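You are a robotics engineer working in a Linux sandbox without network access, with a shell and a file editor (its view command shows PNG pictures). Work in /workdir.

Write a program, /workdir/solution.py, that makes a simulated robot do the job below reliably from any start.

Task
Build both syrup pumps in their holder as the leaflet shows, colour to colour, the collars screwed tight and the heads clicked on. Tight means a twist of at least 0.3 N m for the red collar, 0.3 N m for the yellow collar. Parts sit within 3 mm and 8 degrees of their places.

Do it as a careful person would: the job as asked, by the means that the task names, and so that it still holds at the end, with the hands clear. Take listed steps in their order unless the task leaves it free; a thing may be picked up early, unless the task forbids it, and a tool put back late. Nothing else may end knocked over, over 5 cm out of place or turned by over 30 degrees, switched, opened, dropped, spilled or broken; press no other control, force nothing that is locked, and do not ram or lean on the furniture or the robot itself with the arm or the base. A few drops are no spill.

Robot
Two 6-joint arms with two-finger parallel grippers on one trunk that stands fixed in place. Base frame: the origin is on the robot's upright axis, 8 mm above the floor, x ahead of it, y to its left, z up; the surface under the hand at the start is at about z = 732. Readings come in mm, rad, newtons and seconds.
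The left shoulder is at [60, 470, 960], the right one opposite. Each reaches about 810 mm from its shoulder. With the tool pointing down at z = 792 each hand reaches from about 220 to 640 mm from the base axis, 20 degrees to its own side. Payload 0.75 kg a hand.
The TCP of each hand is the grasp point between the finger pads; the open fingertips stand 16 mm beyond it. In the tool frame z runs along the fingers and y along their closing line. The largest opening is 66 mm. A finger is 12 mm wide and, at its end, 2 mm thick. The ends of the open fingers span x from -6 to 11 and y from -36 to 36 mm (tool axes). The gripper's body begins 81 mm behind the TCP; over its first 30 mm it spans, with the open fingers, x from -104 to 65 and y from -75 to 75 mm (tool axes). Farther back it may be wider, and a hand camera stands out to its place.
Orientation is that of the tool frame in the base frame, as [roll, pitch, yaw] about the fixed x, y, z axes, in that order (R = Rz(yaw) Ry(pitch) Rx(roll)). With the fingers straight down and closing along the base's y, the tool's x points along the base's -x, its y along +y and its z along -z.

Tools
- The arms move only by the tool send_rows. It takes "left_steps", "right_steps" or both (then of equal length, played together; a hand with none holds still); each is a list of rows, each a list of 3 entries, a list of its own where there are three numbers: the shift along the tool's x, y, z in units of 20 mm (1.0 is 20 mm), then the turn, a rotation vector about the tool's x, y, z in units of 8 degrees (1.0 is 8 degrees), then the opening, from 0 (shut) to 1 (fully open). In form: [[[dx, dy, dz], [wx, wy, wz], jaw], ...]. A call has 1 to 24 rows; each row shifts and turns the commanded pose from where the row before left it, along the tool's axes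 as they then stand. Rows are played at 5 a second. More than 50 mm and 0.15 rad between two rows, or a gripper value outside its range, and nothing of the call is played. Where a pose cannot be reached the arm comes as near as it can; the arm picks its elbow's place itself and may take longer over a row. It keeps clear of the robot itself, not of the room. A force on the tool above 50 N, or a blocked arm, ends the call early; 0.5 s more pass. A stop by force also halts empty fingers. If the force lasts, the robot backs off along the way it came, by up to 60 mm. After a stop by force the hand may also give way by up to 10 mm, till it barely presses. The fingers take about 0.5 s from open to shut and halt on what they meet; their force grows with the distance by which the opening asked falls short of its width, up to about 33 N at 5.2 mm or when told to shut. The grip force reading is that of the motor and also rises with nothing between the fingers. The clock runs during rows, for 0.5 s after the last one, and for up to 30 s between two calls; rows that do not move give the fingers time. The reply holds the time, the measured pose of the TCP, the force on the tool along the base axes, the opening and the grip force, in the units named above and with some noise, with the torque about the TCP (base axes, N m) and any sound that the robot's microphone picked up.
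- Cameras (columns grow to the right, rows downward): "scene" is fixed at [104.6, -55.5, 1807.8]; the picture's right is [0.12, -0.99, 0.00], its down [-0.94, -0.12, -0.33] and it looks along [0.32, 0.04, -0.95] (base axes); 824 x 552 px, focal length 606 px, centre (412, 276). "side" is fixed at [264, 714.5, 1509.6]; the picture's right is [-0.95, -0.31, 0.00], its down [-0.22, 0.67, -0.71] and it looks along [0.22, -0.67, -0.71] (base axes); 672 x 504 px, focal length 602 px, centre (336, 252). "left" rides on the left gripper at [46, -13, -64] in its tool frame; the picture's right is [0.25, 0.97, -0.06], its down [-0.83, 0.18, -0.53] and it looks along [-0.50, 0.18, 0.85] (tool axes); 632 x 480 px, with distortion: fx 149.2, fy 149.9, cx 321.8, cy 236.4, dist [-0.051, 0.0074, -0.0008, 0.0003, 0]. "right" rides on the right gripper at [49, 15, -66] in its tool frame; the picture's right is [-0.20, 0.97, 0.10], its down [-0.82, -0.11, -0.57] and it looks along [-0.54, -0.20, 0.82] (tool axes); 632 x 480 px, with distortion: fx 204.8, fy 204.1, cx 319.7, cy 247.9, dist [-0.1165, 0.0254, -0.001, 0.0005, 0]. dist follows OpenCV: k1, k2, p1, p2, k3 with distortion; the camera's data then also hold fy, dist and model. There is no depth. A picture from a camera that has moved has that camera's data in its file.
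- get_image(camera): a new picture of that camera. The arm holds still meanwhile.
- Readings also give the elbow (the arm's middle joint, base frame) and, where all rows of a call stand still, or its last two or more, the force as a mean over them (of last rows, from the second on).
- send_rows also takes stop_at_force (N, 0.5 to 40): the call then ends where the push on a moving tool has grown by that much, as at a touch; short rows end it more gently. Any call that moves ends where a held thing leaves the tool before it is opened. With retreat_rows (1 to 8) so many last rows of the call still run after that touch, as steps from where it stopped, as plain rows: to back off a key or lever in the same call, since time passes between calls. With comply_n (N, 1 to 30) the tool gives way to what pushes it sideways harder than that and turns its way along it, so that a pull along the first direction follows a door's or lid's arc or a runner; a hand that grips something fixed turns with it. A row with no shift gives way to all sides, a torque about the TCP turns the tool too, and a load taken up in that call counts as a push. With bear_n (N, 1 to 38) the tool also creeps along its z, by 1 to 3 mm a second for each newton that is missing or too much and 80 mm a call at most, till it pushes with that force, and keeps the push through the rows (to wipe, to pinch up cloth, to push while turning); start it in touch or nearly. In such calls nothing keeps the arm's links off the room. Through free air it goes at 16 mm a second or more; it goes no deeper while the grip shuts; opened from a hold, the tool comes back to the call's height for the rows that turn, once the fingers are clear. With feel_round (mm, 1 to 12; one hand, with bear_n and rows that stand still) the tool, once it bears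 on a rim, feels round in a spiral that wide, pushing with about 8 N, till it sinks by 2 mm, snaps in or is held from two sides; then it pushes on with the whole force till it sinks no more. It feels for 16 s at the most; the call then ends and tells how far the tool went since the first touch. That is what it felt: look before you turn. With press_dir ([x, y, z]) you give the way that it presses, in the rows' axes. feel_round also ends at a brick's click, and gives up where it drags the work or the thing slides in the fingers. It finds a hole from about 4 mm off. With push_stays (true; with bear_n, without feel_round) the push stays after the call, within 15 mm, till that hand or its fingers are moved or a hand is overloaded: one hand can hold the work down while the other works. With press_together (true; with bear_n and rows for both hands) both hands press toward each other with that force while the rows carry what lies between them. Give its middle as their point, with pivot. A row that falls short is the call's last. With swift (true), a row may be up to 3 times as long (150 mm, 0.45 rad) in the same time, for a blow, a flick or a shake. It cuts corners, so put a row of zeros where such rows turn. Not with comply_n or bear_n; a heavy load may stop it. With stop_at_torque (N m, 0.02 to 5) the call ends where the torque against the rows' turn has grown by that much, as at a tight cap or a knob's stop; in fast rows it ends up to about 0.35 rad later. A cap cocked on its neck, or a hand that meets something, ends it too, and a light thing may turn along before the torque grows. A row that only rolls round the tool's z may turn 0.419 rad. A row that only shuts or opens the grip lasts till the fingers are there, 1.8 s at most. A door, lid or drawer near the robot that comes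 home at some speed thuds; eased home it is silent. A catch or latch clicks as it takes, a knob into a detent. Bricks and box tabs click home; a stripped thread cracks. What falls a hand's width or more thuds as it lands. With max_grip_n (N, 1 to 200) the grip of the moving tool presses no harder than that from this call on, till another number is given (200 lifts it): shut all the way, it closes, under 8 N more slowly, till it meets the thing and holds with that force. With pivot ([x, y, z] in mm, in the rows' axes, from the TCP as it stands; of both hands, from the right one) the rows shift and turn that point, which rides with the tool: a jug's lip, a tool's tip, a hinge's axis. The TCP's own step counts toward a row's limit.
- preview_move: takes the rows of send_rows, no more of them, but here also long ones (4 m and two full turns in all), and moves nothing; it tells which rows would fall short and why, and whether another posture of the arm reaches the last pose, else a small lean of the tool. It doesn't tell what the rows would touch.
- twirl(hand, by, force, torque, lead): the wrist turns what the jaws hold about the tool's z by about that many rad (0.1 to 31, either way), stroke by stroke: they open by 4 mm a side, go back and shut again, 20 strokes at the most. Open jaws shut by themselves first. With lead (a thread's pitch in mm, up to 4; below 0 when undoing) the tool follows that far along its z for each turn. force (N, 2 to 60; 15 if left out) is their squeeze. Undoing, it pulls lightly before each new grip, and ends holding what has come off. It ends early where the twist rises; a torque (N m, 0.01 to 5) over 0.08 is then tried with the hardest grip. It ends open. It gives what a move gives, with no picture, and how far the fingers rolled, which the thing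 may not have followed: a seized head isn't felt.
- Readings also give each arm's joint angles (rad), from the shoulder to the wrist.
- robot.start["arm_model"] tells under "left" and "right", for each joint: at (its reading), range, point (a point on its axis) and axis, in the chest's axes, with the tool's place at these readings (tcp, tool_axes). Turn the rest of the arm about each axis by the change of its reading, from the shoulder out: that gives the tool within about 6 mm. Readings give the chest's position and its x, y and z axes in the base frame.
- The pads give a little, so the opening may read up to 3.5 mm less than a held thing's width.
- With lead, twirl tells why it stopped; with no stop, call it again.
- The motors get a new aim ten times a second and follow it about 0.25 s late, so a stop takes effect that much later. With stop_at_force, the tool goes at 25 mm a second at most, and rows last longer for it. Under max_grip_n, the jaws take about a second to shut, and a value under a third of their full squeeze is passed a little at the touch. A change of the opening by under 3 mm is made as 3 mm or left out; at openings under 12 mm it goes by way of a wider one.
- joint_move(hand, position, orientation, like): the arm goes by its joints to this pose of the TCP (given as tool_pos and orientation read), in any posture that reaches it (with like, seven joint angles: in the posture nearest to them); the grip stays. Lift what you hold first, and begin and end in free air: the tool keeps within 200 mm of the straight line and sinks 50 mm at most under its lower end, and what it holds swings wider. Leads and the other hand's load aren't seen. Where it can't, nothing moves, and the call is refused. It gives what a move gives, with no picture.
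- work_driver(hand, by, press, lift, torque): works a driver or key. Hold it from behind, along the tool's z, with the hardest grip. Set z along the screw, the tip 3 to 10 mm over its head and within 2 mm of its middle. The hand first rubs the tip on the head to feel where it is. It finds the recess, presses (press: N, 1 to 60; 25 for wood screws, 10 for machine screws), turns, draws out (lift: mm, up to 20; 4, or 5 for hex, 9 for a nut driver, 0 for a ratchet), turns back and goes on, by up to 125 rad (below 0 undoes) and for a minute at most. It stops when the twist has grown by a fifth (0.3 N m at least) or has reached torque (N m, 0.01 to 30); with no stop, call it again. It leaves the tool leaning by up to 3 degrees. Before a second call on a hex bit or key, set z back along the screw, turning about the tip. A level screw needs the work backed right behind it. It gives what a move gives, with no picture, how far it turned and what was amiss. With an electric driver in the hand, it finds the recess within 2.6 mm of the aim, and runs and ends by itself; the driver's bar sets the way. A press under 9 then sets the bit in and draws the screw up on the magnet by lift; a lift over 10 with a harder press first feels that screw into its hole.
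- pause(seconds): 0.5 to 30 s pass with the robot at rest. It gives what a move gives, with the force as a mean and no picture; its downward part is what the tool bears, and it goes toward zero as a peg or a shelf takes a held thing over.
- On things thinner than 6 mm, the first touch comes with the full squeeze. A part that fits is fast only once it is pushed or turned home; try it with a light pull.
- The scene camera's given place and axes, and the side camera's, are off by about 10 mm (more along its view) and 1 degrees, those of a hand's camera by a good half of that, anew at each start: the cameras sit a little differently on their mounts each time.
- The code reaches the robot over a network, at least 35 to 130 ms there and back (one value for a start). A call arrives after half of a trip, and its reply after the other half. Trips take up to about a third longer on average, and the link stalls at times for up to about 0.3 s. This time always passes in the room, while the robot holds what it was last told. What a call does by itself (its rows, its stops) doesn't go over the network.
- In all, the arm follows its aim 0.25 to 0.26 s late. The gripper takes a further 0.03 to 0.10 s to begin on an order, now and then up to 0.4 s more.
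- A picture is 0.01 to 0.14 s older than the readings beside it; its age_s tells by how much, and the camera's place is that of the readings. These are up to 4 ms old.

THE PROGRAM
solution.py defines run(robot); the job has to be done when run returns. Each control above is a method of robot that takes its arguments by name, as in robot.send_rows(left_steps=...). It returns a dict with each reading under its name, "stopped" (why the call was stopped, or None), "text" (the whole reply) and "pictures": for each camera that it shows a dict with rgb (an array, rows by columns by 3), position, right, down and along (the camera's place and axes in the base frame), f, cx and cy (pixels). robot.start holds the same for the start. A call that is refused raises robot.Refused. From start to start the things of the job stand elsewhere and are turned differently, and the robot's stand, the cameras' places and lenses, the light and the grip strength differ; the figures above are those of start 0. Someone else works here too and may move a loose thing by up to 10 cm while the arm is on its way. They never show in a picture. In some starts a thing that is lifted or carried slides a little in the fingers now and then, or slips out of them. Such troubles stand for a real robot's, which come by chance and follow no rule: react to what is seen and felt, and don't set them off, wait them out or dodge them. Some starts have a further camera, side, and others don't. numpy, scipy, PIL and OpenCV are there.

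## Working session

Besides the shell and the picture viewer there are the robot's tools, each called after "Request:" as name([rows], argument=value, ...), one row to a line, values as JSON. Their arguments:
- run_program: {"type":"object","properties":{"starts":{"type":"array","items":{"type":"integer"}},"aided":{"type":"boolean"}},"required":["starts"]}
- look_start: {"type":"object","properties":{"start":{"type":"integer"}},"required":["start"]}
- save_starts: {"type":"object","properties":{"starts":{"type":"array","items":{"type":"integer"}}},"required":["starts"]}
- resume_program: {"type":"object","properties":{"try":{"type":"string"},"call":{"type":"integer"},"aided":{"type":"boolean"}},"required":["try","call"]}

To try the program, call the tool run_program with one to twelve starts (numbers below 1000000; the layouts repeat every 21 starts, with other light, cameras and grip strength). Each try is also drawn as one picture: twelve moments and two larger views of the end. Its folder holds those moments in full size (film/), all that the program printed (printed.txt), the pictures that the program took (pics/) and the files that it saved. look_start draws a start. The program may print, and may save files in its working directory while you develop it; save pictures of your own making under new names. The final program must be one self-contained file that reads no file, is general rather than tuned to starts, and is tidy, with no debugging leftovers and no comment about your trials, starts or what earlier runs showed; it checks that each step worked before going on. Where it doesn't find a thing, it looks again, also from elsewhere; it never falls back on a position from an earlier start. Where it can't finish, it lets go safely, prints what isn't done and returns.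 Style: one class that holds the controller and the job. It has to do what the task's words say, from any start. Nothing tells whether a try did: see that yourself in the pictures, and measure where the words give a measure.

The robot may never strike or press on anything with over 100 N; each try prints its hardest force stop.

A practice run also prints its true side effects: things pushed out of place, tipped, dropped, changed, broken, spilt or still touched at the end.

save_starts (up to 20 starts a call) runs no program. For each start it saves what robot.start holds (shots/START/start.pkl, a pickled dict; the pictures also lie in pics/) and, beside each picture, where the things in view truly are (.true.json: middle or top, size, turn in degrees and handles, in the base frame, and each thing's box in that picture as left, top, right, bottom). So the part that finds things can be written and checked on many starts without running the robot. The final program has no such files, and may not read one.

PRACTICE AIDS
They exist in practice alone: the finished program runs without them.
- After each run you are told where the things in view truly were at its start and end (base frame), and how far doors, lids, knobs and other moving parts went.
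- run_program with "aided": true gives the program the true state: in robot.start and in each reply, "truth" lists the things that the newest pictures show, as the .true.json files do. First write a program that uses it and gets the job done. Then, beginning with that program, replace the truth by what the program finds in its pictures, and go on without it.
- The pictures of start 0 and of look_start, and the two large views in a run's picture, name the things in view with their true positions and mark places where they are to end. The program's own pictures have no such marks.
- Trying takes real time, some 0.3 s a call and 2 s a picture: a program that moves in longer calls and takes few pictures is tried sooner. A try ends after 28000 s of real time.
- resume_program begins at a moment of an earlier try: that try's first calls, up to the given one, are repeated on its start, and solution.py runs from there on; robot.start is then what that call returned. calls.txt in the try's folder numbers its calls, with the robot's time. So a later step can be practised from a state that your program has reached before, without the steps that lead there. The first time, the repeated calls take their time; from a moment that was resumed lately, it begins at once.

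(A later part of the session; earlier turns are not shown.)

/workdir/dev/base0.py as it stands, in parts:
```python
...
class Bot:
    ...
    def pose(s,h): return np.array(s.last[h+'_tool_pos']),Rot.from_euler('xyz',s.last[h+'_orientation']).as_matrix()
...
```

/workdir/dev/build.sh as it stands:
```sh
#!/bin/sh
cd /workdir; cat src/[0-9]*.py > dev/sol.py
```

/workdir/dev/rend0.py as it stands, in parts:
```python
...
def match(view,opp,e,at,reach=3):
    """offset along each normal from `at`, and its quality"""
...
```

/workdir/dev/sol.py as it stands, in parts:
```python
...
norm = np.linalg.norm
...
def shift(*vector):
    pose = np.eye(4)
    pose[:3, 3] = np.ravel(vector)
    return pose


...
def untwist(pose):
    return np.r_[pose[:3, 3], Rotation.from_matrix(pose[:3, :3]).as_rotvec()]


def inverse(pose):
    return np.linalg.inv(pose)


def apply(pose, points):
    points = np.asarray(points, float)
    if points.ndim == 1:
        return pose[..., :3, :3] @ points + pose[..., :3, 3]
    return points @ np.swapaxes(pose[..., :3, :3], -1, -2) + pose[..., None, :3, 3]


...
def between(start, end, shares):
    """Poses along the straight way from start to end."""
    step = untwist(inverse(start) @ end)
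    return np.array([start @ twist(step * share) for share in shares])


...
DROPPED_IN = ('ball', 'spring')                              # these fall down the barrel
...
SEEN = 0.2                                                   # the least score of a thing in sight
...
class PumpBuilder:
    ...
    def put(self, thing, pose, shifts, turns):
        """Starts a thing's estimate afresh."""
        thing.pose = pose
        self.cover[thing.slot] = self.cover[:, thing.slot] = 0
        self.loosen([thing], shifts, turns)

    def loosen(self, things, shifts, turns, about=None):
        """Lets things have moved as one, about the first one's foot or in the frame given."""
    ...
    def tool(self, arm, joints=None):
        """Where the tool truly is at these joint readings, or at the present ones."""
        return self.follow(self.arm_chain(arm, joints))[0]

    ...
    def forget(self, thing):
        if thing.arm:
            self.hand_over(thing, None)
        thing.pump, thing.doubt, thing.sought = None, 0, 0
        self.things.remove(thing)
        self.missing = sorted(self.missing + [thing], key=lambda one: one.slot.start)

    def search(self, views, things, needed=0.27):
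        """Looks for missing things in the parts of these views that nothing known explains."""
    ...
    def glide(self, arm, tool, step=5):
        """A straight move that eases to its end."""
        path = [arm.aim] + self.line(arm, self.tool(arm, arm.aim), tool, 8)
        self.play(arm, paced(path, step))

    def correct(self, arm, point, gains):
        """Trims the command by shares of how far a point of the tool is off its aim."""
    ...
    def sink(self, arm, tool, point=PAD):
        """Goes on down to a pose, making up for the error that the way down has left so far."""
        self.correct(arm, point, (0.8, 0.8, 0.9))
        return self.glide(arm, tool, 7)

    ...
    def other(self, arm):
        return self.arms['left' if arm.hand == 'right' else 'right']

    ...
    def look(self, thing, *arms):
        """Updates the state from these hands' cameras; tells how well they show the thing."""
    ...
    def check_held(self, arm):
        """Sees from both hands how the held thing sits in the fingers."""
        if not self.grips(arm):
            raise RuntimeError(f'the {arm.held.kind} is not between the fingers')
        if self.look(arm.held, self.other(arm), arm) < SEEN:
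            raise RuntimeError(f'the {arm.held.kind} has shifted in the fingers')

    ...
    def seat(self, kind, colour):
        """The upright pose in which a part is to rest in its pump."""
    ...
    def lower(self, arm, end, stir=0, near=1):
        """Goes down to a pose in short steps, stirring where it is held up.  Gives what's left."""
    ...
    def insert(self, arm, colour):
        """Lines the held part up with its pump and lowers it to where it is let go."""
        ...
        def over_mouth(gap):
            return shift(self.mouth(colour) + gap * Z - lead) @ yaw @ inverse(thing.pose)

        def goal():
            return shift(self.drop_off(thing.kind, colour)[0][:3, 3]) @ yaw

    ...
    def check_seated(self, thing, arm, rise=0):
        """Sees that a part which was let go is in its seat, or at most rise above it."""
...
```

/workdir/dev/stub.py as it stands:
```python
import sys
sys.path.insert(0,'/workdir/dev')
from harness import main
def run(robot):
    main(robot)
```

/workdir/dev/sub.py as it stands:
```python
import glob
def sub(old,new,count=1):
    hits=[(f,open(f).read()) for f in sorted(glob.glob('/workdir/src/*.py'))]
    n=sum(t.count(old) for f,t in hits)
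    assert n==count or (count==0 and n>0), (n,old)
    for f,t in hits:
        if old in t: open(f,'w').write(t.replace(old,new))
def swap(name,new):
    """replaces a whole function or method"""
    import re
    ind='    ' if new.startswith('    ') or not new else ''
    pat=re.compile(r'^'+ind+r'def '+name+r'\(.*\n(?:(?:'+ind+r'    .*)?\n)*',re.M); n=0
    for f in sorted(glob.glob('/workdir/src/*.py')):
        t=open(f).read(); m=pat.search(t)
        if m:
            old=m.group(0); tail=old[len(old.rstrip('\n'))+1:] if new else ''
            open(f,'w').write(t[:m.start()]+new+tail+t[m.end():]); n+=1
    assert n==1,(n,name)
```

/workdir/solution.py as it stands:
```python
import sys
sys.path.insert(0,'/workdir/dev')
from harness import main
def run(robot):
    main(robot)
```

Request:
run_program(starts=[34,35,25,26,30,31], aided=true)

```text
start 34: the program ran to its end; ended at 1230 s after 827 calls; force stops 0; side effects: none; picture: runs/030_start34/film.png
truly, at the start (base frame, mm): strawberry bottle middle [613.0, -72.0, 786.0], turned -76.0 degrees; pump barrel middle [702.0, 307.0, 788.0], turned -67.0 degrees; valve ball middle [517.0, 177.0, 763.0], turned -97.0 degrees; pump spring middle [348.0, 299.0, 753.0], turned -42.0 degrees; pump plunger middle [528.0, 119.0, 749.0], turned -179.0 degrees; mango bottle middle [652.0, 457.0, 786.0], turned 59.0 degrees; pump barrel middle [495.0, -64.0, 792.0], turned -16.0 degrees; valve ball middle [587.0, -247.0, 763.0], turned -96.0 degrees; pump spring middle [451.0, -366.0, 753.0], turned 168.0 degrees; pump plunger middle [459.0, -320.0, 764.0], turned 83.0 degrees; red collar middle [387.0, -66.0, 752.0], turned -46.0 degrees; red pump head middle [402.0, -221.0, 749.0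], turned 24.0 degrees; yellow collar middle [341.0, -189.0, 752.0], turned 4.0 degrees; yellow pump head middle [351.0, 70.0, 749.0], turned 162.0 degrees; drying rack middle [579.0, -335.0, 755.0], turned -96.0 degrees; drying rack middle [528.0, 265.0, 755.0], turned -97.0 degrees
truly, at the end (base frame, mm): strawberry bottle middle [501.0, 39.0, 790.0], turned -94.0 degrees; pump barrel middle [502.0, 39.0, 801.0], turned -101.0 degrees; valve ball middle [502.0, 39.0, 792.0], turned -149.0 degrees; pump spring middle [502.0, 39.0, 817.0], turned -145.0 degrees; pump plunger middle [502.0, 39.0, 860.0], turned 92.0 degrees; mango bottle middle [493.0, -64.0, 790.0], turned 86.0 degrees; pump barrel middle [492.0, -64.0, 801.0], turned -16.0 degrees; pump spring middle [492.0, -64.0, 817.0], turned 143.0 degrees; pump plunger middle [492.0, -64.0, 860.0], turned 136.0 degrees; red collar middle [501.0, 39.0, 841.0], turned -50.0 degrees; red pump head middle [488.0, 40.0, 887.0], turned -93.0 degrees; yellow collar middle [493.0, -64.0, 841.0], turned 50.0 degrees; yellow pump head middle [478.0, -64.0, 887.0], turned -92.0 degrees; drying rack middle [578.0, -335.0, 755.0], turned -95.0 degrees

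start 35: the program ran to its end; ended at 1169 s after 857 calls; force stops 0; side effects: none; picture: runs/030_start35/film.png
truly, at the start (base frame, mm): strawberry bottle middle [362.0, 250.0, 780.0], turned 176.0 degrees; pump barrel middle [361.0, 182.0, 782.0], turned -57.0 degrees; pump spring middle [582.0, 133.0, 750.0], turned 131.0 degrees; pump plunger middle [488.0, 490.0, 760.0], turned -170.0 degrees; mango bottle middle [693.0, -286.0, 780.0], turned 162.0 degrees; pump barrel middle [597.0, -42.0, 782.0], turned -113.0 degrees; valve ball middle [417.0, -24.0, 760.0], turned -53.0 degrees; pump spring middle [571.0, 94.0, 744.0], turned -86.0 degrees; pump plunger middle [420.0, 1.0, 770.0], turned 69.0 degrees; red collar middle [435.0, 258.0, 749.0], turned 43.0 degrees; red pump head middle [332.0, 95.0, 746.0], turned 136.0 degrees; yellow collar middle [505.0, -308.0, 749.0], turned -146.0 degrees; yellow pump head middle [517.0, 588.0, 746.0], turned 144.0 degrees; drying rack middle [465.0, -87.0, 752.0], turned -53.0 degrees; drying rack middle [579.0, 299.0, 752.0], turned -86.0 degrees
truly, at the end (base frame, mm): strawberry bottle middle [507.0, 156.0, 784.0], turned -177.0 degrees; pump barrel middle [507.0, 156.0, 793.0], turned -54.0 degrees; pump spring middle [508.0, 157.0, 808.0], turned 90.0 degrees; pump plunger middle [507.0, 156.0, 846.0], turned 151.0 degrees; mango bottle middle [514.0, 63.0, 784.0], turned -177.0 degrees; pump barrel middle [514.0, 63.0, 793.0], turned -112.0 degrees; pump spring middle [514.0, 64.0, 808.0], turned -42.0 degrees; pump plunger middle [514.0, 63.0, 846.0], turned 58.0 degrees; red collar middle [507.0, 156.0, 829.0], turned -17.0 degrees; red pump head middle [495.0, 155.0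, 871.0], turned -86.0 degrees; yellow collar middle [514.0, 63.0, 829.0], turned 99.0 degrees; yellow pump head middle [502.0, 62.0, 871.0], turned -86.0 degrees

start 25: the program ran to its end; ended at 1085 s after 799 calls; force stops 0; side effects: none; picture: runs/030_start25/film.png
truly, at the start (base frame, mm): strawberry bottle middle [310.0, 298.0, 779.0], turned 16.0 degrees; pump barrel middle [390.0, 170.0, 781.0], turned -108.0 degrees; valve ball middle [457.0, 285.0, 758.0], turned -83.0 degrees; pump spring middle [575.0, 332.0, 748.0], turned 48.0 degrees; pump plunger middle [438.0, 307.0, 769.0], turned 14.0 degrees; mango bottle middle [353.0, -298.0, 779.0], turned -103.0 degrees; pump barrel middle [679.0, -257.0, 781.0], turned 79.0 degrees; valve ball middle [515.0, -136.0, 758.0], turned -74.0 degrees; pump spring middle [657.0, -157.0, 748.0], turned -37.0 degrees; pump plunger middle [557.0, 102.0, 759.0], turned -114.0 degrees; red collar middle [414.0, -98.0, 747.0], turned 7.0 degrees; red pump head middle [318.0, 18.0, 745.0], turned -179.0 degrees; yellow collar middle [620.0, -104.0, 747.0], turned -94.0 degrees; yellow pump head middle [327.0, 430.0, 745.0], turned 33.0 degrees; drying rack middle [447.0, 366.0, 750.0], turned -83.0 degrees; drying rack middle [538.0, -214.0, 750.0], turned -74.0 degrees
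truly, at the end (base frame, mm): strawberry bottle middle [477.0, 136.0, 783.0], turned 5.0 degrees; pump barrel middle [477.0, 137.0, 793.0], turned -103.0 degrees; valve ball middle [477.0, 137.0, 785.0], turned -84.0 degrees; pump spring middle [476.0, 137.0, 808.0], turned 46.0 degrees; pump plunger middle [477.0, 137.0, 847.0], turned -5.0 degrees; mango bottle middle [487.0, 41.0, 783.0], turned 5.0 degrees; pump barrel middle [487.0, 42.0, 792.0], turned 105.0 degrees; pump spring middle [487.0, 42.0, 808.0], turned 2.0 degrees; pump plunger middle [487.0, 41.0, 847.0], turned -64.0 degrees; red collar middle [477.0, 136.0, 830.0], turned 47.0 degrees; red pump head middle [464.0, 135.0, 873.0], turned -84.0 degrees; yellow collar middle [487.0, 41.0, 830.0], turned -87.0 degrees; yellow pump head middle [474.0, 40.0, 873.0], turned -85.0 degrees; drying rack middle [446.0, 366.0, 750.0], turned -83.0 degrees

start 26: the program ran to its end; ended at 585 s after 332 calls; force stops 0; side effects: sp bottle yellow is still touched; picture: runs/030_start26/film.png
truly, at the start (base frame, mm): strawberry bottle middle [389.0, 389.0, 782.0], turned 128.0 degrees; pump barrel middle [727.0, 142.0, 784.0], turned 68.0 degrees; pump spring middle [565.0, 469.0, 749.0], turned 34.0 degrees; pump plunger middle [607.0, 460.0, 760.0], turned 144.0 degrees; mango bottle middle [524.0, -207.0, 782.0], turned -4.0 degrees; pump barrel middle [651.0, -77.0, 784.0], turned -3.0 degrees; valve ball middle [712.0, -169.0, 760.0], turned -108.0 degrees; pump spring middle [540.0, -422.0, 749.0], turned -109.0 degrees; pump plunger middle [437.0, 95.0, 760.0], turned -142.0 degrees; red collar middle [376.0, -23.0, 748.0], turned 113.0 degrees; red pump head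 middle [474.0, 216.0, 745.0], turned 144.0 degrees; yellow collar middle [305.0, -330.0, 748.0], turned 11.0 degrees; yellow pump head middle [451.0, -87.0, 745.0], turned -153.0 degrees
truly, at the end (base frame, mm): strawberry bottle middle [564.0, 88.0, 786.0], turned 177.0 degrees; pump barrel middle [563.0, 87.0, 797.0], turned 16.0 degrees; pump spring middle [565.0, 469.0, 749.0], turned 34.0 degrees; pump plunger middle [607.0, 460.0, 760.0], turned 144.0 degrees; mango bottle middle [243.0, -501.0, 982.0], turned 28.0 degrees; pump barrel middle [249.0, -501.0, 991.0], turned -69.0 degrees; valve ball middle [712.0, -169.0, 760.0], turned -108.0 degrees; pump spring middle [540.0, -422.0, 749.0], turned -109.0 degrees; pump plunger middle [437.0, 95.0, 760.0], turned -142.0 degrees; red collar middle [376.0, -23.0, 748.0], turned 113.0 degrees; red pump head middle [474.0, 216.0, 745.0], turned 144.0 degrees; yellow collar middle [305.0, -330.0, 748.0], turned 11.0 degrees; yellow pump head middle [451.0, -87.0, 745.0], turned -153.0 degrees

start 30: the program ran to its end; ended at 1088 s after 789 calls; force stops 0; side effects: none; picture: runs/030_start30/film.png
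truly, at the start (base frame, mm): strawberry bottle middle [711.0, 362.0, 787.0], turned -136.0 degrees; pump barrel middle [409.0, 524.0, 789.0], turned 93.0 degrees; valve ball middle [529.0, 283.0, 766.0], turned -94.0 degrees; pump spring middle [651.0, 361.0, 757.0], turned -175.0 degrees; pump plunger middle [512.0, 121.0, 771.0], turned -119.0 degrees; mango bottle middle [299.0, -186.0, 787.0], turned 3.0 degrees; pump barrel middle [465.0, -42.0, 789.0], turned 176.0 degrees; valve ball middle [537.0, -128.0, 766.0], turned -116.0 degrees; pump spring middle [549.0, -353.0, 757.0], turned 39.0 degrees; pump plunger middle [672.0, -312.0, 767.0], turned -107.0 degrees; red collar middle [400.0, 123.0, 756.0], turned 170.0 degrees; red pump head middle [635.0, 409.0, 753.0], turned 159.0 degrees; yellow collar middle [369.0, 46.0, 756.0], turned 146.0 degrees; yellow pump head middle [342.0, -300.0, 753.0], turned 6.0 degrees; drying rack middle [535.0, 364.0, 759.0], turned -94.0 degrees; drying rack middle [502.0, -201.0, 759.0], turned -116.0 degrees
truly, at the end (base frame, mm): strawberry bottle middle [510.0, 136.0, 791.0], turned -179.0 degrees; pump barrel middle [510.0, 135.0, 800.0], turned 47.0 degrees; pump spring middle [510.0, 135.0, 816.0], turned -171.0 degrees; pump plunger middle [510.0, 136.0, 855.0], turned -101.0 degrees; mango bottle middle [511.0, 40.0, 791.0], turned 90.0 degrees; pump barrel middle [511.0, 40.0, 800.0], turned 175.0 degrees; pump spring middle [511.0, 40.0, 816.0], turned 138.0 degrees; pump plunger middle [511.0, 40.0, 855.0], turned -31.0 degrees; red collar middle [510.0, 136.0, 837.0], turned -154.0 degrees; red pump head middle [497.0, 135.0, 880.0], turned -88.0 degrees; yellow collar middle [511.0, 40.0, 837.0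], turned 170.0 degrees; yellow pump head middle [498.0, 40.0, 881.0], turned -89.0 degrees; drying rack middle [535.0, 363.0, 759.0], turned -94.0 degrees

start 31: the program ran to its end; ended at 1188 s after 837 calls; force stops 0; side effects: none; picture: runs/030_start31/film.png
truly, at the start (base frame, mm): strawberry bottle middle [303.0, 189.0, 786.0], turned -36.0 degrees; pump barrel middle [611.0, 65.0, 788.0], turned -51.0 degrees; pump spring middle [478.0, 151.0, 754.0], turned -58.0 degrees; pump plunger middle [602.0, 158.0, 765.0], turned -167.0 degrees; mango bottle middle [658.0, -405.0, 786.0], turned -119.0 degrees; pump barrel middle [660.0, -90.0, 788.0], turned 107.0 degrees; valve ball middle [552.0, -166.0, 764.0], turned -88.0 degrees; pump spring middle [491.0, -144.0, 754.0], turned 116.0 degrees; pump plunger middle [403.0, -55.0, 765.0], turned -23.0 degrees; red collar middle [502.0, 337.0, 753.0], turned 43.0 degrees; red pump head middle [322.0, 84.0, 750.0], turned -61.0 degrees; yellow collar middle [374.0, 4.0, 753.0], turned 65.0 degrees; yellow pump head middle [344.0, -89.0, 750.0], turned 142.0 degrees; drying rack middle [555.0, -251.0, 756.0], turned -88.0 degrees
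truly, at the end (base frame, mm): strawberry bottle middle [501.0, 92.0, 790.0], turned -3.0 degrees; pump barrel middle [501.0, 93.0, 800.0], turned -75.0 degrees; pump spring middle [501.0, 94.0, 816.0], turned -30.0 degrees; pump plunger middle [501.0, 92.0, 857.0], turned -171.0 degrees; mango bottle middle [498.0, -7.0, 790.0], turned -92.0 degrees; pump barrel middle [498.0, -7.0, 800.0], turned 147.0 degrees; valve ball middle [498.0, -7.0, 792.0], turned -100.0 degrees; pump spring middle [498.0, -8.0, 816.0], turned 80.0 degrees; pump plunger middle [498.0, -7.0, 857.0], turned -78.0 degrees; red collar middle [501.0, 92.0, 839.0], turned 11.0 degrees; red pump head middle [488.0, 93.0, 884.0], turned -93.0 degrees; yellow collar middle [498.0, -7.0, 839.0], turned 12.0 degrees; yellow pump head middle [484.0, -7.0, 884.0], turned -92.0 degrees
```

```bash
cd /workdir; python dev/summ.py 030 14 | cut -c1-190
```

```text
===== 030_start25 [795 1070s] END cpu 96 MB 457
-- [113 207s] barrel red 1
   [156 257s] look2 0.63 [0.53, 0.63, 0.7] barrel at [483.4 146.9 13.1] ax [0. 0.6] ERR [ -6.4 -11.4 0.5] moved 8.4 1.0
-- [156 257s] barrel yellow 1
   [197 307s] look2 0.57 [0.15, 0.57, 0.66] barrel at [495.2 54.1 12.4] ax [-0.5 -0.4] ERR [ -7.9 -11.8 1.2] moved 9.6 1.0
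-- [326 464s] plunger red 1
   [373 525s] lower 22.9/1N 18.5/2N 16.9/2N 13.6/0N 13.6/2N 13.0/0N 11.9/1N 9.0/-2N 6.7/1N 6.7/1N 2.7/2N 10.3/-4N 6.9/-2N 7.3/1N 3.0/3N 5.8/-4N 4.5/2N 2.4/2N 0.9/-1N xy [-0.8 0.7]
-- [745 1012s] head yellow 1
   [795 1070s] Both pumps are built.
===== 030_start26 [328 567s] END cpu 77 MB 470
-- [105 212s] barrel red 1
   [158 283s] red barrel: the barrel did not go in; trying again
-- [159 286s] barrel red 2
   [186 312s] look2 0.67 [0.55, 0.67] barrel at [564.5 84.1 12.9] ax [0.2 0.1] ERR [-1.7 2.8 0.7] moved 7.8 0.9
-- [186 312s] barrel yellow 1
   [241 378s] look2 0.68 [0.12, 0.21, 0.68] barrel at [558.9 -20.9 12.7] ax [0.5 0.4] ERR [-0.4 3.6 1. ] moved 13.9 3.0
   [241 378s] yellow barrel: the barrel sits askew; trying again
-- [243 383s] barrel yellow 2
   [254 400s] look1 0.00 [0.0, 0.0, 0.0] barrel at [557.2 -23.2 34. ] ax [0.9 0.5] ERR [-0.1 5.8 0.7] moved 0.0 0.0
   [258 409s] look2 0.00 [0.0, 0.0, 0.0] barrel at [560.6 -21.5 128. ] ax [0.1 0.1] ERR [-0.7 5.4 0.6] moved 0.0 0.0
   [258 409s] yellow barrel: the barrel has shifted in the fingers; trying again
   ... 35
   [322 549s] yellow barrel: the barrel has shifted in the fingers; trying again
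   [322 549s] Stopped: too many setbacks. Not done: yellow barrel, red ball, yellow ball, red spring, yellow spring, red plunger, yellow plunger, red collar, yellow collar, red head, yellow 
   [328 567s] look2 0.07 [0.07, 0.07, 0.02] barrel at [358.2 157.3 36.4] ax [-0.1 0.2] ERR [-1.2 4.5 0.4] moved 0.1 0.1
===== 030_start30 [786 1076s] END cpu 100 MB 455
-- [129 240s] barrel red 1
   [176 298s] look2 0.61 [0.39, 0.61, 0.66] barrel at [512.6 125.2 12.8] ax [-0.5 0.1] ERR [-2.2 9.7 1.3] moved 8.9 0.6
-- [176 298s] barrel yellow 1
   [214 345s] look2 0.61 [0.49, 0.61, 0.66] barrel at [514.6 30.8 12. ] ax [-0.9 -0. ] ERR [-2.9 10.2 2. ] moved 9.3 0.8
-- [323 474s] spring yellow 1
   [335 496s] look1 0.29 [0.29, 0.31, 0.32] spring at [ 548. -366.3 24.5] ax [ 1.3 -0.4] ERR [-1.4 10.4 1.6] moved 1.8 1.7
   [355 520s] find 0.00 spring MISSING
-- [746 1028s] head yellow 1
   [786 1076s] Both pumps are built.
===== 030_start31 [833 1172s] END cpu 104 MB 420
-- [39 86s] bottle red 1
   [43 123s] look1 0.00 [0.0, 0.0, 0.0] bottle at [307.4 192.4 0.1] ax [-0.1 -0.1] yaw 54 ERR [-53.3 -73.3 1.8] tyaw -38.0 moved 0.0 0.0
   [43 123s] red bottle: the bottle is not where it was seen; trying again
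-- [44 125s] bottle red 2
   [44 125s] !! look_for bottle [307. 192. 0.]
-- [136 266s] barrel red 1
   [176 317s] look2 0.67 [0.27, 0.67] barrel at [504.3 93.1 12.4] ax [0.2 0.7] ERR [-4.6 -1.7 1.1] moved 10.2 0.8
-- [176 317s] barrel yellow 1
   [223 374s] look2 0.63 [0.32, 0.63, 0.65] barrel at [500.5 -6.6 12.8] ax [0.1 0.7] ERR [-3.6 -1. 0.5] moved 8.2 0.8
-- [291 455s] spring red 1
   [314 493s] look2 0.27 [0.27, 0.27, 0.34] spring at [503.4 92.8 101.1] ax [-0.2 0.3] ERR [-4.4 -1.9 1.1] moved 0.0 0.1
   [319 496s] find 0.00 spring MISSING
-- [786 1115s] head yellow 1
   [833 1172s] Both pumps are built.
===== 030_start34 [823 1213s] END cpu 112 MB 425
-- [98 198s] bottle yellow 1
   [102 210s] look1 0.00 [0.0, 0.0, 0.0] bottle at [648.8 450.6 0.7] ax [-0.4 -0.4] yaw 58 ERR [-80.4 -2.3 2.1] tyaw 56.0 moved 0.0 0.0
   [102 210s] yellow bottle: the bottle is not where it was seen; trying again
-- [103 213s] bottle yellow 2
   [103 213s] !! look_for bottle [649. 451. 1.]
-- [150 295s] barrel red 1
   [188 345s] look2 0.72 [0.28, 0.72] barrel at [490. 33.7 12.8] ax [0.2 0.4] ERR [9.7 4.9 2.8] moved 10.2 0.7
-- [188 345s] barrel yellow 1
   [232 400s] look2 0.53 [0.2, 0.53, 0.64] barrel at [480.8 -70.2 14.3] ax [-0.2 0.4] ERR [11.4 4.8 1.2] moved 9.0 1.0
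-- [418 655s] collar red 1
   [558 854s]  [559] left hand out of reach, approached as far as the arm can: row 1 (row 1: the arm can't take that pose from this posture; short by 0.0 mm and 0.052 rad)
-- [755 1120s] head yellow 1
   [823 1213s] Both pumps are built.
===== 030_start35 [853 1154s] END cpu 102 MB 427
-- [130 237s] barrel red 1
   [171 288s] look2 0.65 [0.26, 0.65, 0.69] barrel at [498.9 135.5 12.7] ax [-0.3 0.1] ERR [ 9.4 20.4 -2.3] moved 8.9 1.6
-- [171 288s] barrel yellow 1
   [215 340s] lower 70.7/2N 61.1/1N 55.8/2N 53.0/2N 49.5/2N 46.2/3N 40.1/2N 33.1/2N 28.2/2N 23.7/1N 20.1/3N 16.0/2N 11.5/3N 7.7/2N 5.2/3N 3.4/3N 2.9/2N xy [-0.4 -1.3]
   [221 343s] look2 0.65 [0.0, 0.0, 0.65] barrel at [503.8 43.3 11.5] ax [ 0.1 -0.3] ERR [10.2 19.9 -1.1] moved 13.1 0.6
-- [321 465s] spring yellow 1
   [327 481s] look1 0.29 [0.29, 0.29, 0.29] spring at [334. 9.9 8.1] ax [89.1 0.9] ERR [10.3 16.9 -0.6] moved 0.2 0.2
   [333 489s] look1 0.24 [0.24, 0.28, 0.29] spring at [334.8 9.1 31.7] ax [86.3 1.6] ERR [10.5 17.5 -0. ] moved 1.8 3.1
   [351 513s] find 0.00 spring MISSING
-- [797 1086s] head yellow 1
   [853 1154s] Both pumps are built.
```

```bash
cd /workdir && cat > dev/lg.sh <<'E'
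# lg.sh RUN_START from to
awk -v b=$2 -v c=$3 '{ if(match($0,/^ *\[([0-9]+)/)){s=substr($0,RSTART,RLENGTH); gsub(/[^0-9]/,"",s); n=s+0}; if(n>=b&&n<=c) print}' /workdir/runs/${1/_/_start}/log.txt | tr -s ' ' | cut -c1-${4:-200}
E
bash dev/lg.sh 030_26 105 160 260; bash dev/lg.sh 030_26 225 256; bash dev/lg.sh 030_25 345 378 250
```

```text
[105 212s] look2 0.64 [0.64, 0.65, 0.62] bottle at [559.7 -19.3 4.3] ax [-0.3 -0.4] yaw 87 ERR [-1.5 3.7 0.5] tyaw 87.0 moved 0.6 0.6
[105 212s] CHECKPOINT barrel red 1
[105 212s] plan barrel red -6.2 right tilt 55 None 0.1s
[105 212s] plan barrel yellow -5.2 left tilt 50 None 0.0s
[105 212s] plan barrel red -5.3 left tilt 50 None 0.1s
[105 212s] plan barrel yellow -3.0 right tilt 40 None 0.0s
[105 212s] plan barrel red -5.3 left tilt 50 None 0.0s
[108 222s] look1 0.60 [0.6, 0.6, 0.6] barrel at [729.3 136.9 -0. ] ax [0.1 0.1] ERR [-2.4 5. 0.7] moved 0.1 0.1
[110 224s] look1 0.69 [0.69] barrel at [729.2 137. 0. ] ax [0.2 0.1] ERR [-2.4 4.9 0.7] moved 0.2 0.1
[121 235s] settle [0.9 0.9 1.8] -> [ 0.7 -1.8 4.4] 9
[122 237s] grip 30.8 33.0
[124 238s] look1 0.75 [0.75] barrel at [728.4 137.1 21.2] ax [ 0.6 -0.7] ERR [-2. 4.5 0.5] moved 1.0 0.8
[130 252s] look2 0.67 [0.67] barrel at [564.7 84.1 125. ] ax [-0.3 0.4] ERR [-2.4 3.5 0.6] moved 0.8 0.6
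[134 255s] look2 0.68 [0.68] barrel at [565.5 84.5 109. ] ax [ 0.4 -0.2] ERR [-1.9 3.7 0.5] moved 0.3 0.4
[143 264s] settle [0.1 0.3 1.6] -> [-1.4 -0.3 -0.5] 9
[156 283s] lower 70.5/3N 55.6/1N 42.9/3N 29.2/1N 23.3/7N 22.9/11N 22.9/10N 22.8/10N 23.8/1N 23.7/1N 23.7/2N 23.9/3N 23.7/3N xy [-0.1 2. ]
[158 283s] look2 0.77 [0.77] barrel at [565. 86.6 48.1] ax [0.3 0.1] ERR [-2.3 3.2 0.4] moved 1.4 0.8
red barrel: the barrel did not go in; trying again
[159 286s] CHECKPOINT barrel red 2
[235 373s] lower 74.2/2N 63.4/1N 55.6/3N 48.8/2N 40.0/1N 32.4/2N 23.7/2N 17.3/3N 11.0/3N 4.2/3N 2.0/3N 2.0/4N 2.1/6N xy [0.6 0.2]
[237 373s] look2 0.58 [0.58, 0.53, 0.49] barrel at [561.1 -17.5 26. ] ax [-0.1 -0.3] ERR [-1. 2.8 0.7] moved 0.2 0.3
[241 378s] look2 0.68 [0.12, 0.21, 0.68] barrel at [558.9 -20.9 12.7] ax [0.5 0.4] ERR [-0.4 3.6 1. ] moved 13.9 3.0
yellow barrel: the barrel sits askew; trying again
[243 383s] CHECKPOINT barrel yellow 2
[243 383s] plan barrel yellow -4.5 right tilt 39 None 0.1s
[246 391s] look1 0.65 [0.65] barrel at [559.1 -20.7 12.7] ax [0.5 0.2] ERR [-0.6 3.5 1. ] moved 0.3 0.7
[248 393s] look1 0.50 [0.5, 0.5, 0.51] barrel at [559.4 -20.6 12.8] ax [0.4 0.1] ERR [-0.8 3.5 0.9] moved 0.3 0.4
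[251 397s] settle [-1.3 -1.1 -1.2] -> [-0.9 0.1 -0.3] 1
[252 398s] grip 32.0 32.5
[254 400s] look1 0.00 [0.0, 0.0, 0.0] barrel at [557.2 -23.2 34. ] ax [0.9 0.5] ERR [-0.1 5.8 0.7] moved 0.0 0.0
[345 496s] look2 0.63 [0.63, 0.64, 0.67] plunger at [482. 150.1 108.9] ax [-0.6 0.9] ERR [ -7.8 -12.5 0.6] moved 0.6 0.7
[354 504s] settle [-1.2 1.3 -1.6] -> [ 0.8 -0.9 2.4] 9
[373 525s] lower 22.9/1N 18.5/2N 16.9/2N 13.6/0N 13.6/2N 13.0/0N 11.9/1N 9.0/-2N 6.7/1N 6.7/1N 2.7/2N 10.3/-4N 6.9/-2N 7.3/1N 3.0/3N 5.8/-4N 4.5/2N 2.4/2N 0.9/-1N xy [-0.8 0.7]
[375 525s] look2 0.67 [0.67] plunger at [482.5 148.5 88.9] ax [-0.4 0.7] ERR [ -7.4 -12.8 0.6] moved 0.1 0.0
```

```bash
cd /workdir && python - <<'E'
import glob,re,numpy as np,collections
R=[]
for f in sorted(glob.glob('runs/0[23][08]*/log.txt')):
    for l in open(f):
        if 'CHECKPOINT' in l: k=l.split()[3]
        m=re.search(r'settle \[(.*?)\] -> \[(.*?)\] (\d+)',l)
        if m: R.append((f[5:-8],k,np.array(m[1].split(),float),np.array(m[2].split(),float),int(m[3])))
print(sorted(collections.Counter(r[4] for r in R).items()))
for r in R:
    if r[4]==9: print(*r[:4])
E
sed -n 95,183p src/10_geometry.py
```

```text
[(0, 122), (1, 41), (2, 26), (3, 13), (4, 25), (5, 17), (6, 6), (7, 9), (8, 8), (9, 37)]
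028_start23 barrel [-3.  -2.6 -5.3] [0.7 1.3 1.7]
028_start23 ball [-2.1 -0.5 -2.2] [-0.5 -0.1  1.3]
028_start23 spring [0.8 0.4 1.1] [1.4 1.1 2.5]
028_start27 collar [-0.3  0.9 -1. ] [-0.2 -0.4 -1.7]
028_start28 head [ 0.2  1.  -1.2] [ 0.  -0.1 -2.2]
028_start34 bottle [3.5 1.8 3.8] [2.1 0.2 0.6]
028_start35 bottle [1.1 0.1 2.7] [-0.3  0.   1.6]
028_start35 bottle [0.  0.4 2.4] [1.  0.3 2.9]
028_start36 bottle [-1.1  0.5 -2.9] [0.8 0.2 1.8]
028_start36 barrel [-0.4 -0.3 -2.5] [ 0.3 -0.2  1.4]
028_start36 barrel [-0.9  0.2 -3.3] [ 0.5  0.4 -0.9]
028_start36 barrel [0.1 0.9 0.2] [-0.1 -0.   0.3]
028_start36 head [ 1.2  0.4 -0.2] [-1.3 -1.6  1. ]
030_start25 bottle [-0.9  0.2 -0.6] [ 0.9 -1.1  0. ]
030_start25 barrel [ 0.2 -1.2 -0.5] [ 1.3 -0.5  1. ]
030_start25 ball [-0.7 -1.3 -1.2] [1.3 1.  1.3]
030_start25 plunger [-1.2  1.3 -1.6] [ 0.8 -0.9  2.4]
030_start26 barrel [0.9 0.9 1.8] [ 0.7 -1.8  4.4]
030_start26 barrel [0.1 0.3 1.6] [-1.4 -0.3 -0.5]
030_start26 barrel [ 0.1 -1.6 -2.4] [-1.3 -1.8 -3.7]
030_start26 barrel [-1.6  0.1  0.5] [-0.4 -0.9 -1.6]
030_start30 barrel [ 0.1 -0.5  3.3] [ 1.  -0.6  2.7]
030_start30 ball [ 0.  -0.5  1.7] [0.3 1.1 1. ]
030_start30 plunger [0.9 0.4 1.4] [ 0.4 -0.5  0.9]
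030_start30 collar [0.4 0.4 1.8] [-1.3  1.1 -1. ]
030_start31 bottle [ 0.7 -0.4 -1. ] [2.1 0.1 0. ]
030_start31 barrel [ 0.8 -0.2  0.9] [1.8 1.5 4.5]
030_start31 spring [-2.2  1.   0.3] [-0.3  0.7 -1.4]
030_start31 plunger [-1.2  0.1 -2.9] [ 0.3  0.4 -0.9]
030_start34 plunger [-0.4 -0.6 -0. ] [-0.1 -0.7  0.2]
030_start34 head [ 1.4 -2.7  2. ] [ 0.3 -0.8 -0.1]
030_start34 head [ 1.6  0.1 -1.7] [-0.9  7.6  3.1]
030_start35 spring [-2.   0.2 -2.9] [-0.1 -0.2  0.1]
030_start35 collar [-0.3 -0.8  0.1] [ 0.5  0.2 -1.2]
030_start35 head [-1.8  3.9 -1.7] [-1.1  0.7  0.6]
030_start35 head [-0.2  1.8 -0.5] [0.  0.1 0.7]
030_start35 head [ 1.3 -0.   1.2] [-2.  -0.9  0.2]


# ---------------------------------------------------------------- arm kinematics

SHOULDERS = {'left': (60, 470, 960), 'right': (60, -470, 960)}
UPPER_ARM, FOREARM, WRIST_TO_TCP = (59.55, 0, 300), 300, 199.7
DOWN = turn(1, np.pi)
FLANGE = shift(WRIST_TO_TCP, 0, 0) @ turn(1, np.pi / 2)
JOINTS = [(np.eye(4), 2), (np.eye(4), 1), (shift(UPPER_ARM) @ turn(1, -np.pi / 2), 1),
          (shift(FOREARM, 0, 0), 0), (np.eye(4), 1), (np.eye(4), 0)]
JOINT_LOW = np.array([-2.0, -1.2, 0.4, -2.8, 0.14, -2.8])    # short of stops and singularities
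JOINT_HIGH = np.array([2.0, 1.22, 2.8, 2.8, 2.08, 2.8])
STIFFNESS = np.array([43, 300, 400, 10, 37, 10.4]) * 1000    # N mm per rad
JOINT_SETS = np.array(list(itertools.product((0, 1), repeat=6)))
JOG_COSTS = np.array([0.1, 1.1, 0.9, 0.1, 0.2, 0.05])        # how coarsely each joint steps
PAD = np.array([3.5, 0, 11])                                 # where the fingers hold, tool frame


def link_poses(joints):
    """The six links and the tool, from the shoulder, for one posture or an array of them."""
    poses = [np.eye(4)]
    for k, (offset, axis) in enumerate(JOINTS):
        poses.append(poses[-1] @ offset @ turn(axis, joints[..., k]))
    return poses[1:] + [poses[-1] @ FLANGE]


def solve_joints(tool):
    """Elbow-up joint angles for tool poses given from the shoulder."""
    x, y, z = np.moveaxis(apply(tool, -WRIST_TO_TCP * Z), -1, 0)
    upper, lean = norm(UPPER_ARM), np.arctan2(UPPER_ARM[0], UPPER_ARM[2])
    span = np.clip(np.sqrt(x * x + y * y + z * z), 50, upper + FOREARM - 0.01)
    waist = np.arctan2(y, x)
    shoulder = (np.arctan2(np.hypot(x, y), z) - lean
                - np.arccos((upper ** 2 + span ** 2 - FOREARM ** 2) / (2 * upper * span)))
    elbow = lean + np.arccos((span ** 2 - upper ** 2 - FOREARM ** 2) / (2 * upper * FOREARM))
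    rest = turn(1, np.pi / 2 - shoulder - elbow) @ turn(2, -waist) @ tool @ inverse(FLANGE)
    return np.stack([waist, shoulder, elbow, np.arctan2(rest[..., 1, 0], -rest[..., 2, 0]),
                     np.arccos(np.clip(rest[..., 0, 0], -1, 1)),
                     np.arctan2(rest[..., 0, 1], rest[..., 0, 2])], -1)


def jacobian(joints, point):
    """Shift of a point of the tool and turn of the tool for each joint, in the base's axes."""
    poses = link_poses(joints)
    spot = apply(poses[-1], point)
    return np.array([np.r_[np.cross(pose[:3, axis], spot - pose[:3, 3]), pose[:3, axis]]
                     for pose, (_, axis) in zip(poses, JOINTS)]).T


def sharpened(joints, tool, lever):
    """Rounded joint readings improved by a tool pose whose turns count as at this lever."""
    now, weights = link_poses(joints)[-1], np.repeat((1, lever), 3)
    rates = weights[:, None] * jacobian(joints, np.zeros(3))
    error = weights * np.r_[(tool - now)[:3, 3], untwist(tool @ inverse(now))[3:]]
    return joints + np.linalg.solve(rates.T @ rates + 100 ** 2 * np.eye(6), rates.T @ error)


def joint_lag(joints, way):
    """How far each soft joint trails its command, by weight and by friction against its way."""
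    poses = link_poses(joints)
    masses = [(1, 0.8, 0.7 * np.array(UPPER_ARM)), (2, 0.85, 180 * X), (5, 0.7, 90 * X + 8 * Z)]
    load = np.array([sum(np.cross(apply(poses[link], at) - poses[k][:3, 3], -0.00981 * kg * Z)
                         @ poses[k][:3, axis] for link, kg, at in masses if link >= k)
                     for k, (_, axis) in enumerate(JOINTS)])
    friction = np.array([1.6, 3.4 + 1.4 * abs(load[1]), 7.5, 2.4, 4.0, 2.0])
    return (friction * way - load * [0, 2.95, 1.8, 15, 5, 0]) / 1000


def paced(path, step):
    """Resamples a joint path into rows of at most step mm that start and end gently."""
    path = np.array(path)
    tools = link_poses(path)[-1]
    lengths = np.maximum.reduce([norm(np.diff(tools[:, :3, 3], axis=0), axis=1),
                                 230 * norm(np.diff(tools[:, :3, :3], axis=0), axis=(1, 2)),
                                 200 * abs(np.diff(path, axis=0)).max(1)])
    along = np.r_[0, np.cumsum(lengths + 1e-6)]
    for count in itertools.count(1):
        rows = np.arange(count)
        steps = np.minimum(np.minimum(5 + 9 * rows, 1.5 + 3.5 * rows[::-1] ** 1.6), step)
        if steps.sum() >= along[-1]:
            marks = np.cumsum(steps) / steps.sum() * along[-1]
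            return list(np.array([np.interp(marks, along, angles) for angles in path.T]).T)


def attitude(heading, tilt):
    """Tool pose about its pads: fingers down, leaning by tilt so that they point to heading."""
    return turn(2, heading) @ turn(1, -np.asarray(tilt)) @ DOWN @ shift(-PAD)
```

```bash
cd /workdir && python - <<'E'
import glob,re,numpy as np,collections
N=collections.Counter(); XY=collections.defaultdict(list)
for f in sorted(glob.glob('runs/0[23][0678]*/log.txt')):
    if f<'runs/026': continue
    for l in open(f):
        if 'CHECKPOINT' in l: k=l.split()[3]
        if ' lower ' in l:
            T=np.array(re.findall(r'(-?[\d.]+)/(-?\d+)N',l),float).reshape(-1,2); N[k]+=1; XY[k].append(np.linalg.norm(np.array(l.split('xy')[1].strip(' []\n').split(),float)))
            if len(T) and (((T[:,0]>4.5)&(T[:,1]>=7)).any() or (np.diff(T[:,0])>1).any()): print(f[5:-8],k,' '.join(f'{a:.0f}/{b:.0f}' for a,b in T[T[:,0]<45]),l.split('xy')[1].strip())
print(N,{k:np.percentile(v,[50,90,100]).round(1).tolist() for k,v in XY.items()})
E
```

```text
026_start0 barrel 43/4 40/3 35/2 32/2 28/2 25/3 21/3 17/3 13/2 9/2 4/3 4/2 2/2 5/-4 2/3 6/-4 4/3 4/-5 1/2 [-1.7 -2. ]
026_start13 plunger 14/2 6/2 6/7 6/10 6/13 6/4 6/4 6/5 6/4 6/4 [-0.5 -1. ]
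026_start13 plunger 14/3 6/11 6/14 6/15 6/15 6/5 9/0 6/5 6/5 6/3 [-0.7 -0.7]
026_start13 plunger 14/3 6/4 6/8 6/15 6/15 6/0 6/-0 6/1 6/-0 6/1 [-0.3 -1.2]
026_start13 plunger 16/2 9/2 6/7 6/10 5/13 5/12 6/3 8/-1 5/3 5/9 5/4 [-0.6 -1.5]
026_start13 plunger 17/3 9/2 6/4 6/9 5/13 6/12 6/4 6/0 6/3 6/2 6/4 [ 0.1 -1.1]
026_start3 head 5/2 5/1 5/8 5/11 5/3 5/2 5/1 5/2 5/2 [-0.6  0.5]
028_start27 barrel 42/3 33/2 32/10 32/12 31/11 24/-1 14/2 2/2 -0/5 [-0.4 -2.1]
030_start25 plunger 23/1 18/2 17/2 14/0 14/2 13/0 12/1 9/-2 7/1 7/1 3/2 10/-4 7/-2 7/1 3/3 6/-4 4/2 2/2 1/-1 [-0.8  0.7]
030_start26 barrel 43/3 29/1 23/7 23/11 23/10 23/10 24/1 24/1 24/2 24/3 24/3 [-0.1  2. ]
030_start31 barrel 42/2 33/2 23/3 23/9 11/2 2/3 -2/3 [-1.  -1.4]
030_start34 head 4/4 5/3 5/7 5/8 5/3 5/2 2/2 4/-3 2/4 3/-2 2/6 [ 0.2 -0.1]
Counter({'bottle': 49, 'barrel': 34, 'plunger': 33, 'ball': 29, 'spring': 28, 'collar': 24, 'head': 23}) {'bottle': [0.7, 1.3, 2.1], 'barrel': [1.0, 1.7, 2.6], 'ball': [0.7, 1.2, 1.8], 'spring': [0.7, 1.5, 2.2], 'plunger': [0.7, 1.6, 3.8], 'collar': [0.6, 1.2, 1.9], 'head': [0.9, 1.6, 1.8]}
```

```bash
cd /workdir && export OPENBLAS_NUM_THREADS=1; python - <<'E'
import sys,re,glob; sys.path.insert(0,'/workdir/dev')
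from sub import sub, swap
sub('''        for _ in range(9):
            error = weights * np.r_[apply(tool, point) - apply(self.tool(arm), point), 0, 0, 0]
            if norm(error) < 1:
''','''        for jogs in range(24):
            error = weights * np.r_[apply(tool, point) - apply(self.tool(arm), point), 0, 0, 0]
            if norm(error) < 1.15 + 0.06 * jogs:
''')
swap('lower','''    def lower(self, arm, end, near=1):
        """Goes down to a pose in short steps, until it is near or is held up."""
        start, stalls = self.tool(arm, arm.aim), 0
        left = self.tool(arm)[2, 3] - end[2, 3]
        while left > (near if stalls < 2 else near + 2) and stalls < 4:
            height = max(left - 9, -2 * stalls)
            aim = between(end, start, [np.clip(height / max((start - end)[2, 3], 1), 0, 1)])[0]
            aim[2, 3] = end[2, 3] + height
            self.correct(arm, arm.held.pose[:3, 3], (0.5, 0.5, 0.4 * (arm.force[2] < 4)))
            self.glide(arm, aim)
            before, left = left, self.tool(arm)[2, 3] - end[2, 3]
            stalls = stalls + 1 if before - left < 2 else 0
''')
sub("self.lower(arm, goal() @ inverse(thing.pose), 0.7, near)","self.lower(arm, goal() @ inverse(thing.pose), near)")
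sub("'bottle', 7.8, 0, 11)","'bottle', 7.8, 33, 11)")
sub('''[shift((rise + 20) * Z) @ tool, tool])
        self.check_held(arm)
''','''[shift((rise + 20) * Z) @ tool, tool])
''')
sub('''        for gap in (13, 5):
            self.sink(arm, over_mouth(gap)''','''        self.check_held(arm)
        for gap in (13, 5):
            self.sink(arm, over_mouth(gap)''')
sub('''        self.sink(arm, shift(12 * Z) @ pose @ inverse(thing.pose), thing.pose[:3, 3])
        self.check_held(arm)
        self.sink(arm, shift(5 * Z) @ pose @ inverse(thing.pose), thing.pose[:3, 3])
''','''        for gap in (12, 5):
            self.look(thing, self.other(arm), arm)
            self.sink(arm, shift(gap * Z) @ pose @ inverse(thing.pose), thing.pose[:3, 3])
''')
swap('check_seated','''    def check_seated(self, thing, arm, rise=0):
        """Sees that a part which was let go is in its seat, or at most rise above it."""
        self.loosen([thing], 1, 0.02)
        if self.look(thing, self.other(arm), arm) < SEEN:
            self.forget(thing)
            raise RuntimeError(f'the {thing.kind} is not in its pump')
        if not self.is_seated(thing, thing.pump, rise):
            thing.pump = None
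            raise RuntimeError(f'the {thing.kind} sits askew')

    def is_seated(self, thing, colour, rise=0):
        error = untwist(inverse(self.seat(thing.kind, colour)) @ thing.pose)[:3]
        return norm(error[:2]) < 7 and -4 < error[2] < rise + 3 and thing.pose[2, 2] > 0.99
''')
sub('''        thing.pump = colour
        if thing.kind in DROPPED_IN:
''','''        thing.pump = colour
        if thing.kind == 'barrel':                           # it slides down the rest of the way
            self.put(thing, self.seat('barrel', colour), 1, 0.01)
        if thing.kind in DROPPED_IN:
''')
E
sh dev/build.sh; cp dev/stub.py solution.py
```

```text
(no output)
```

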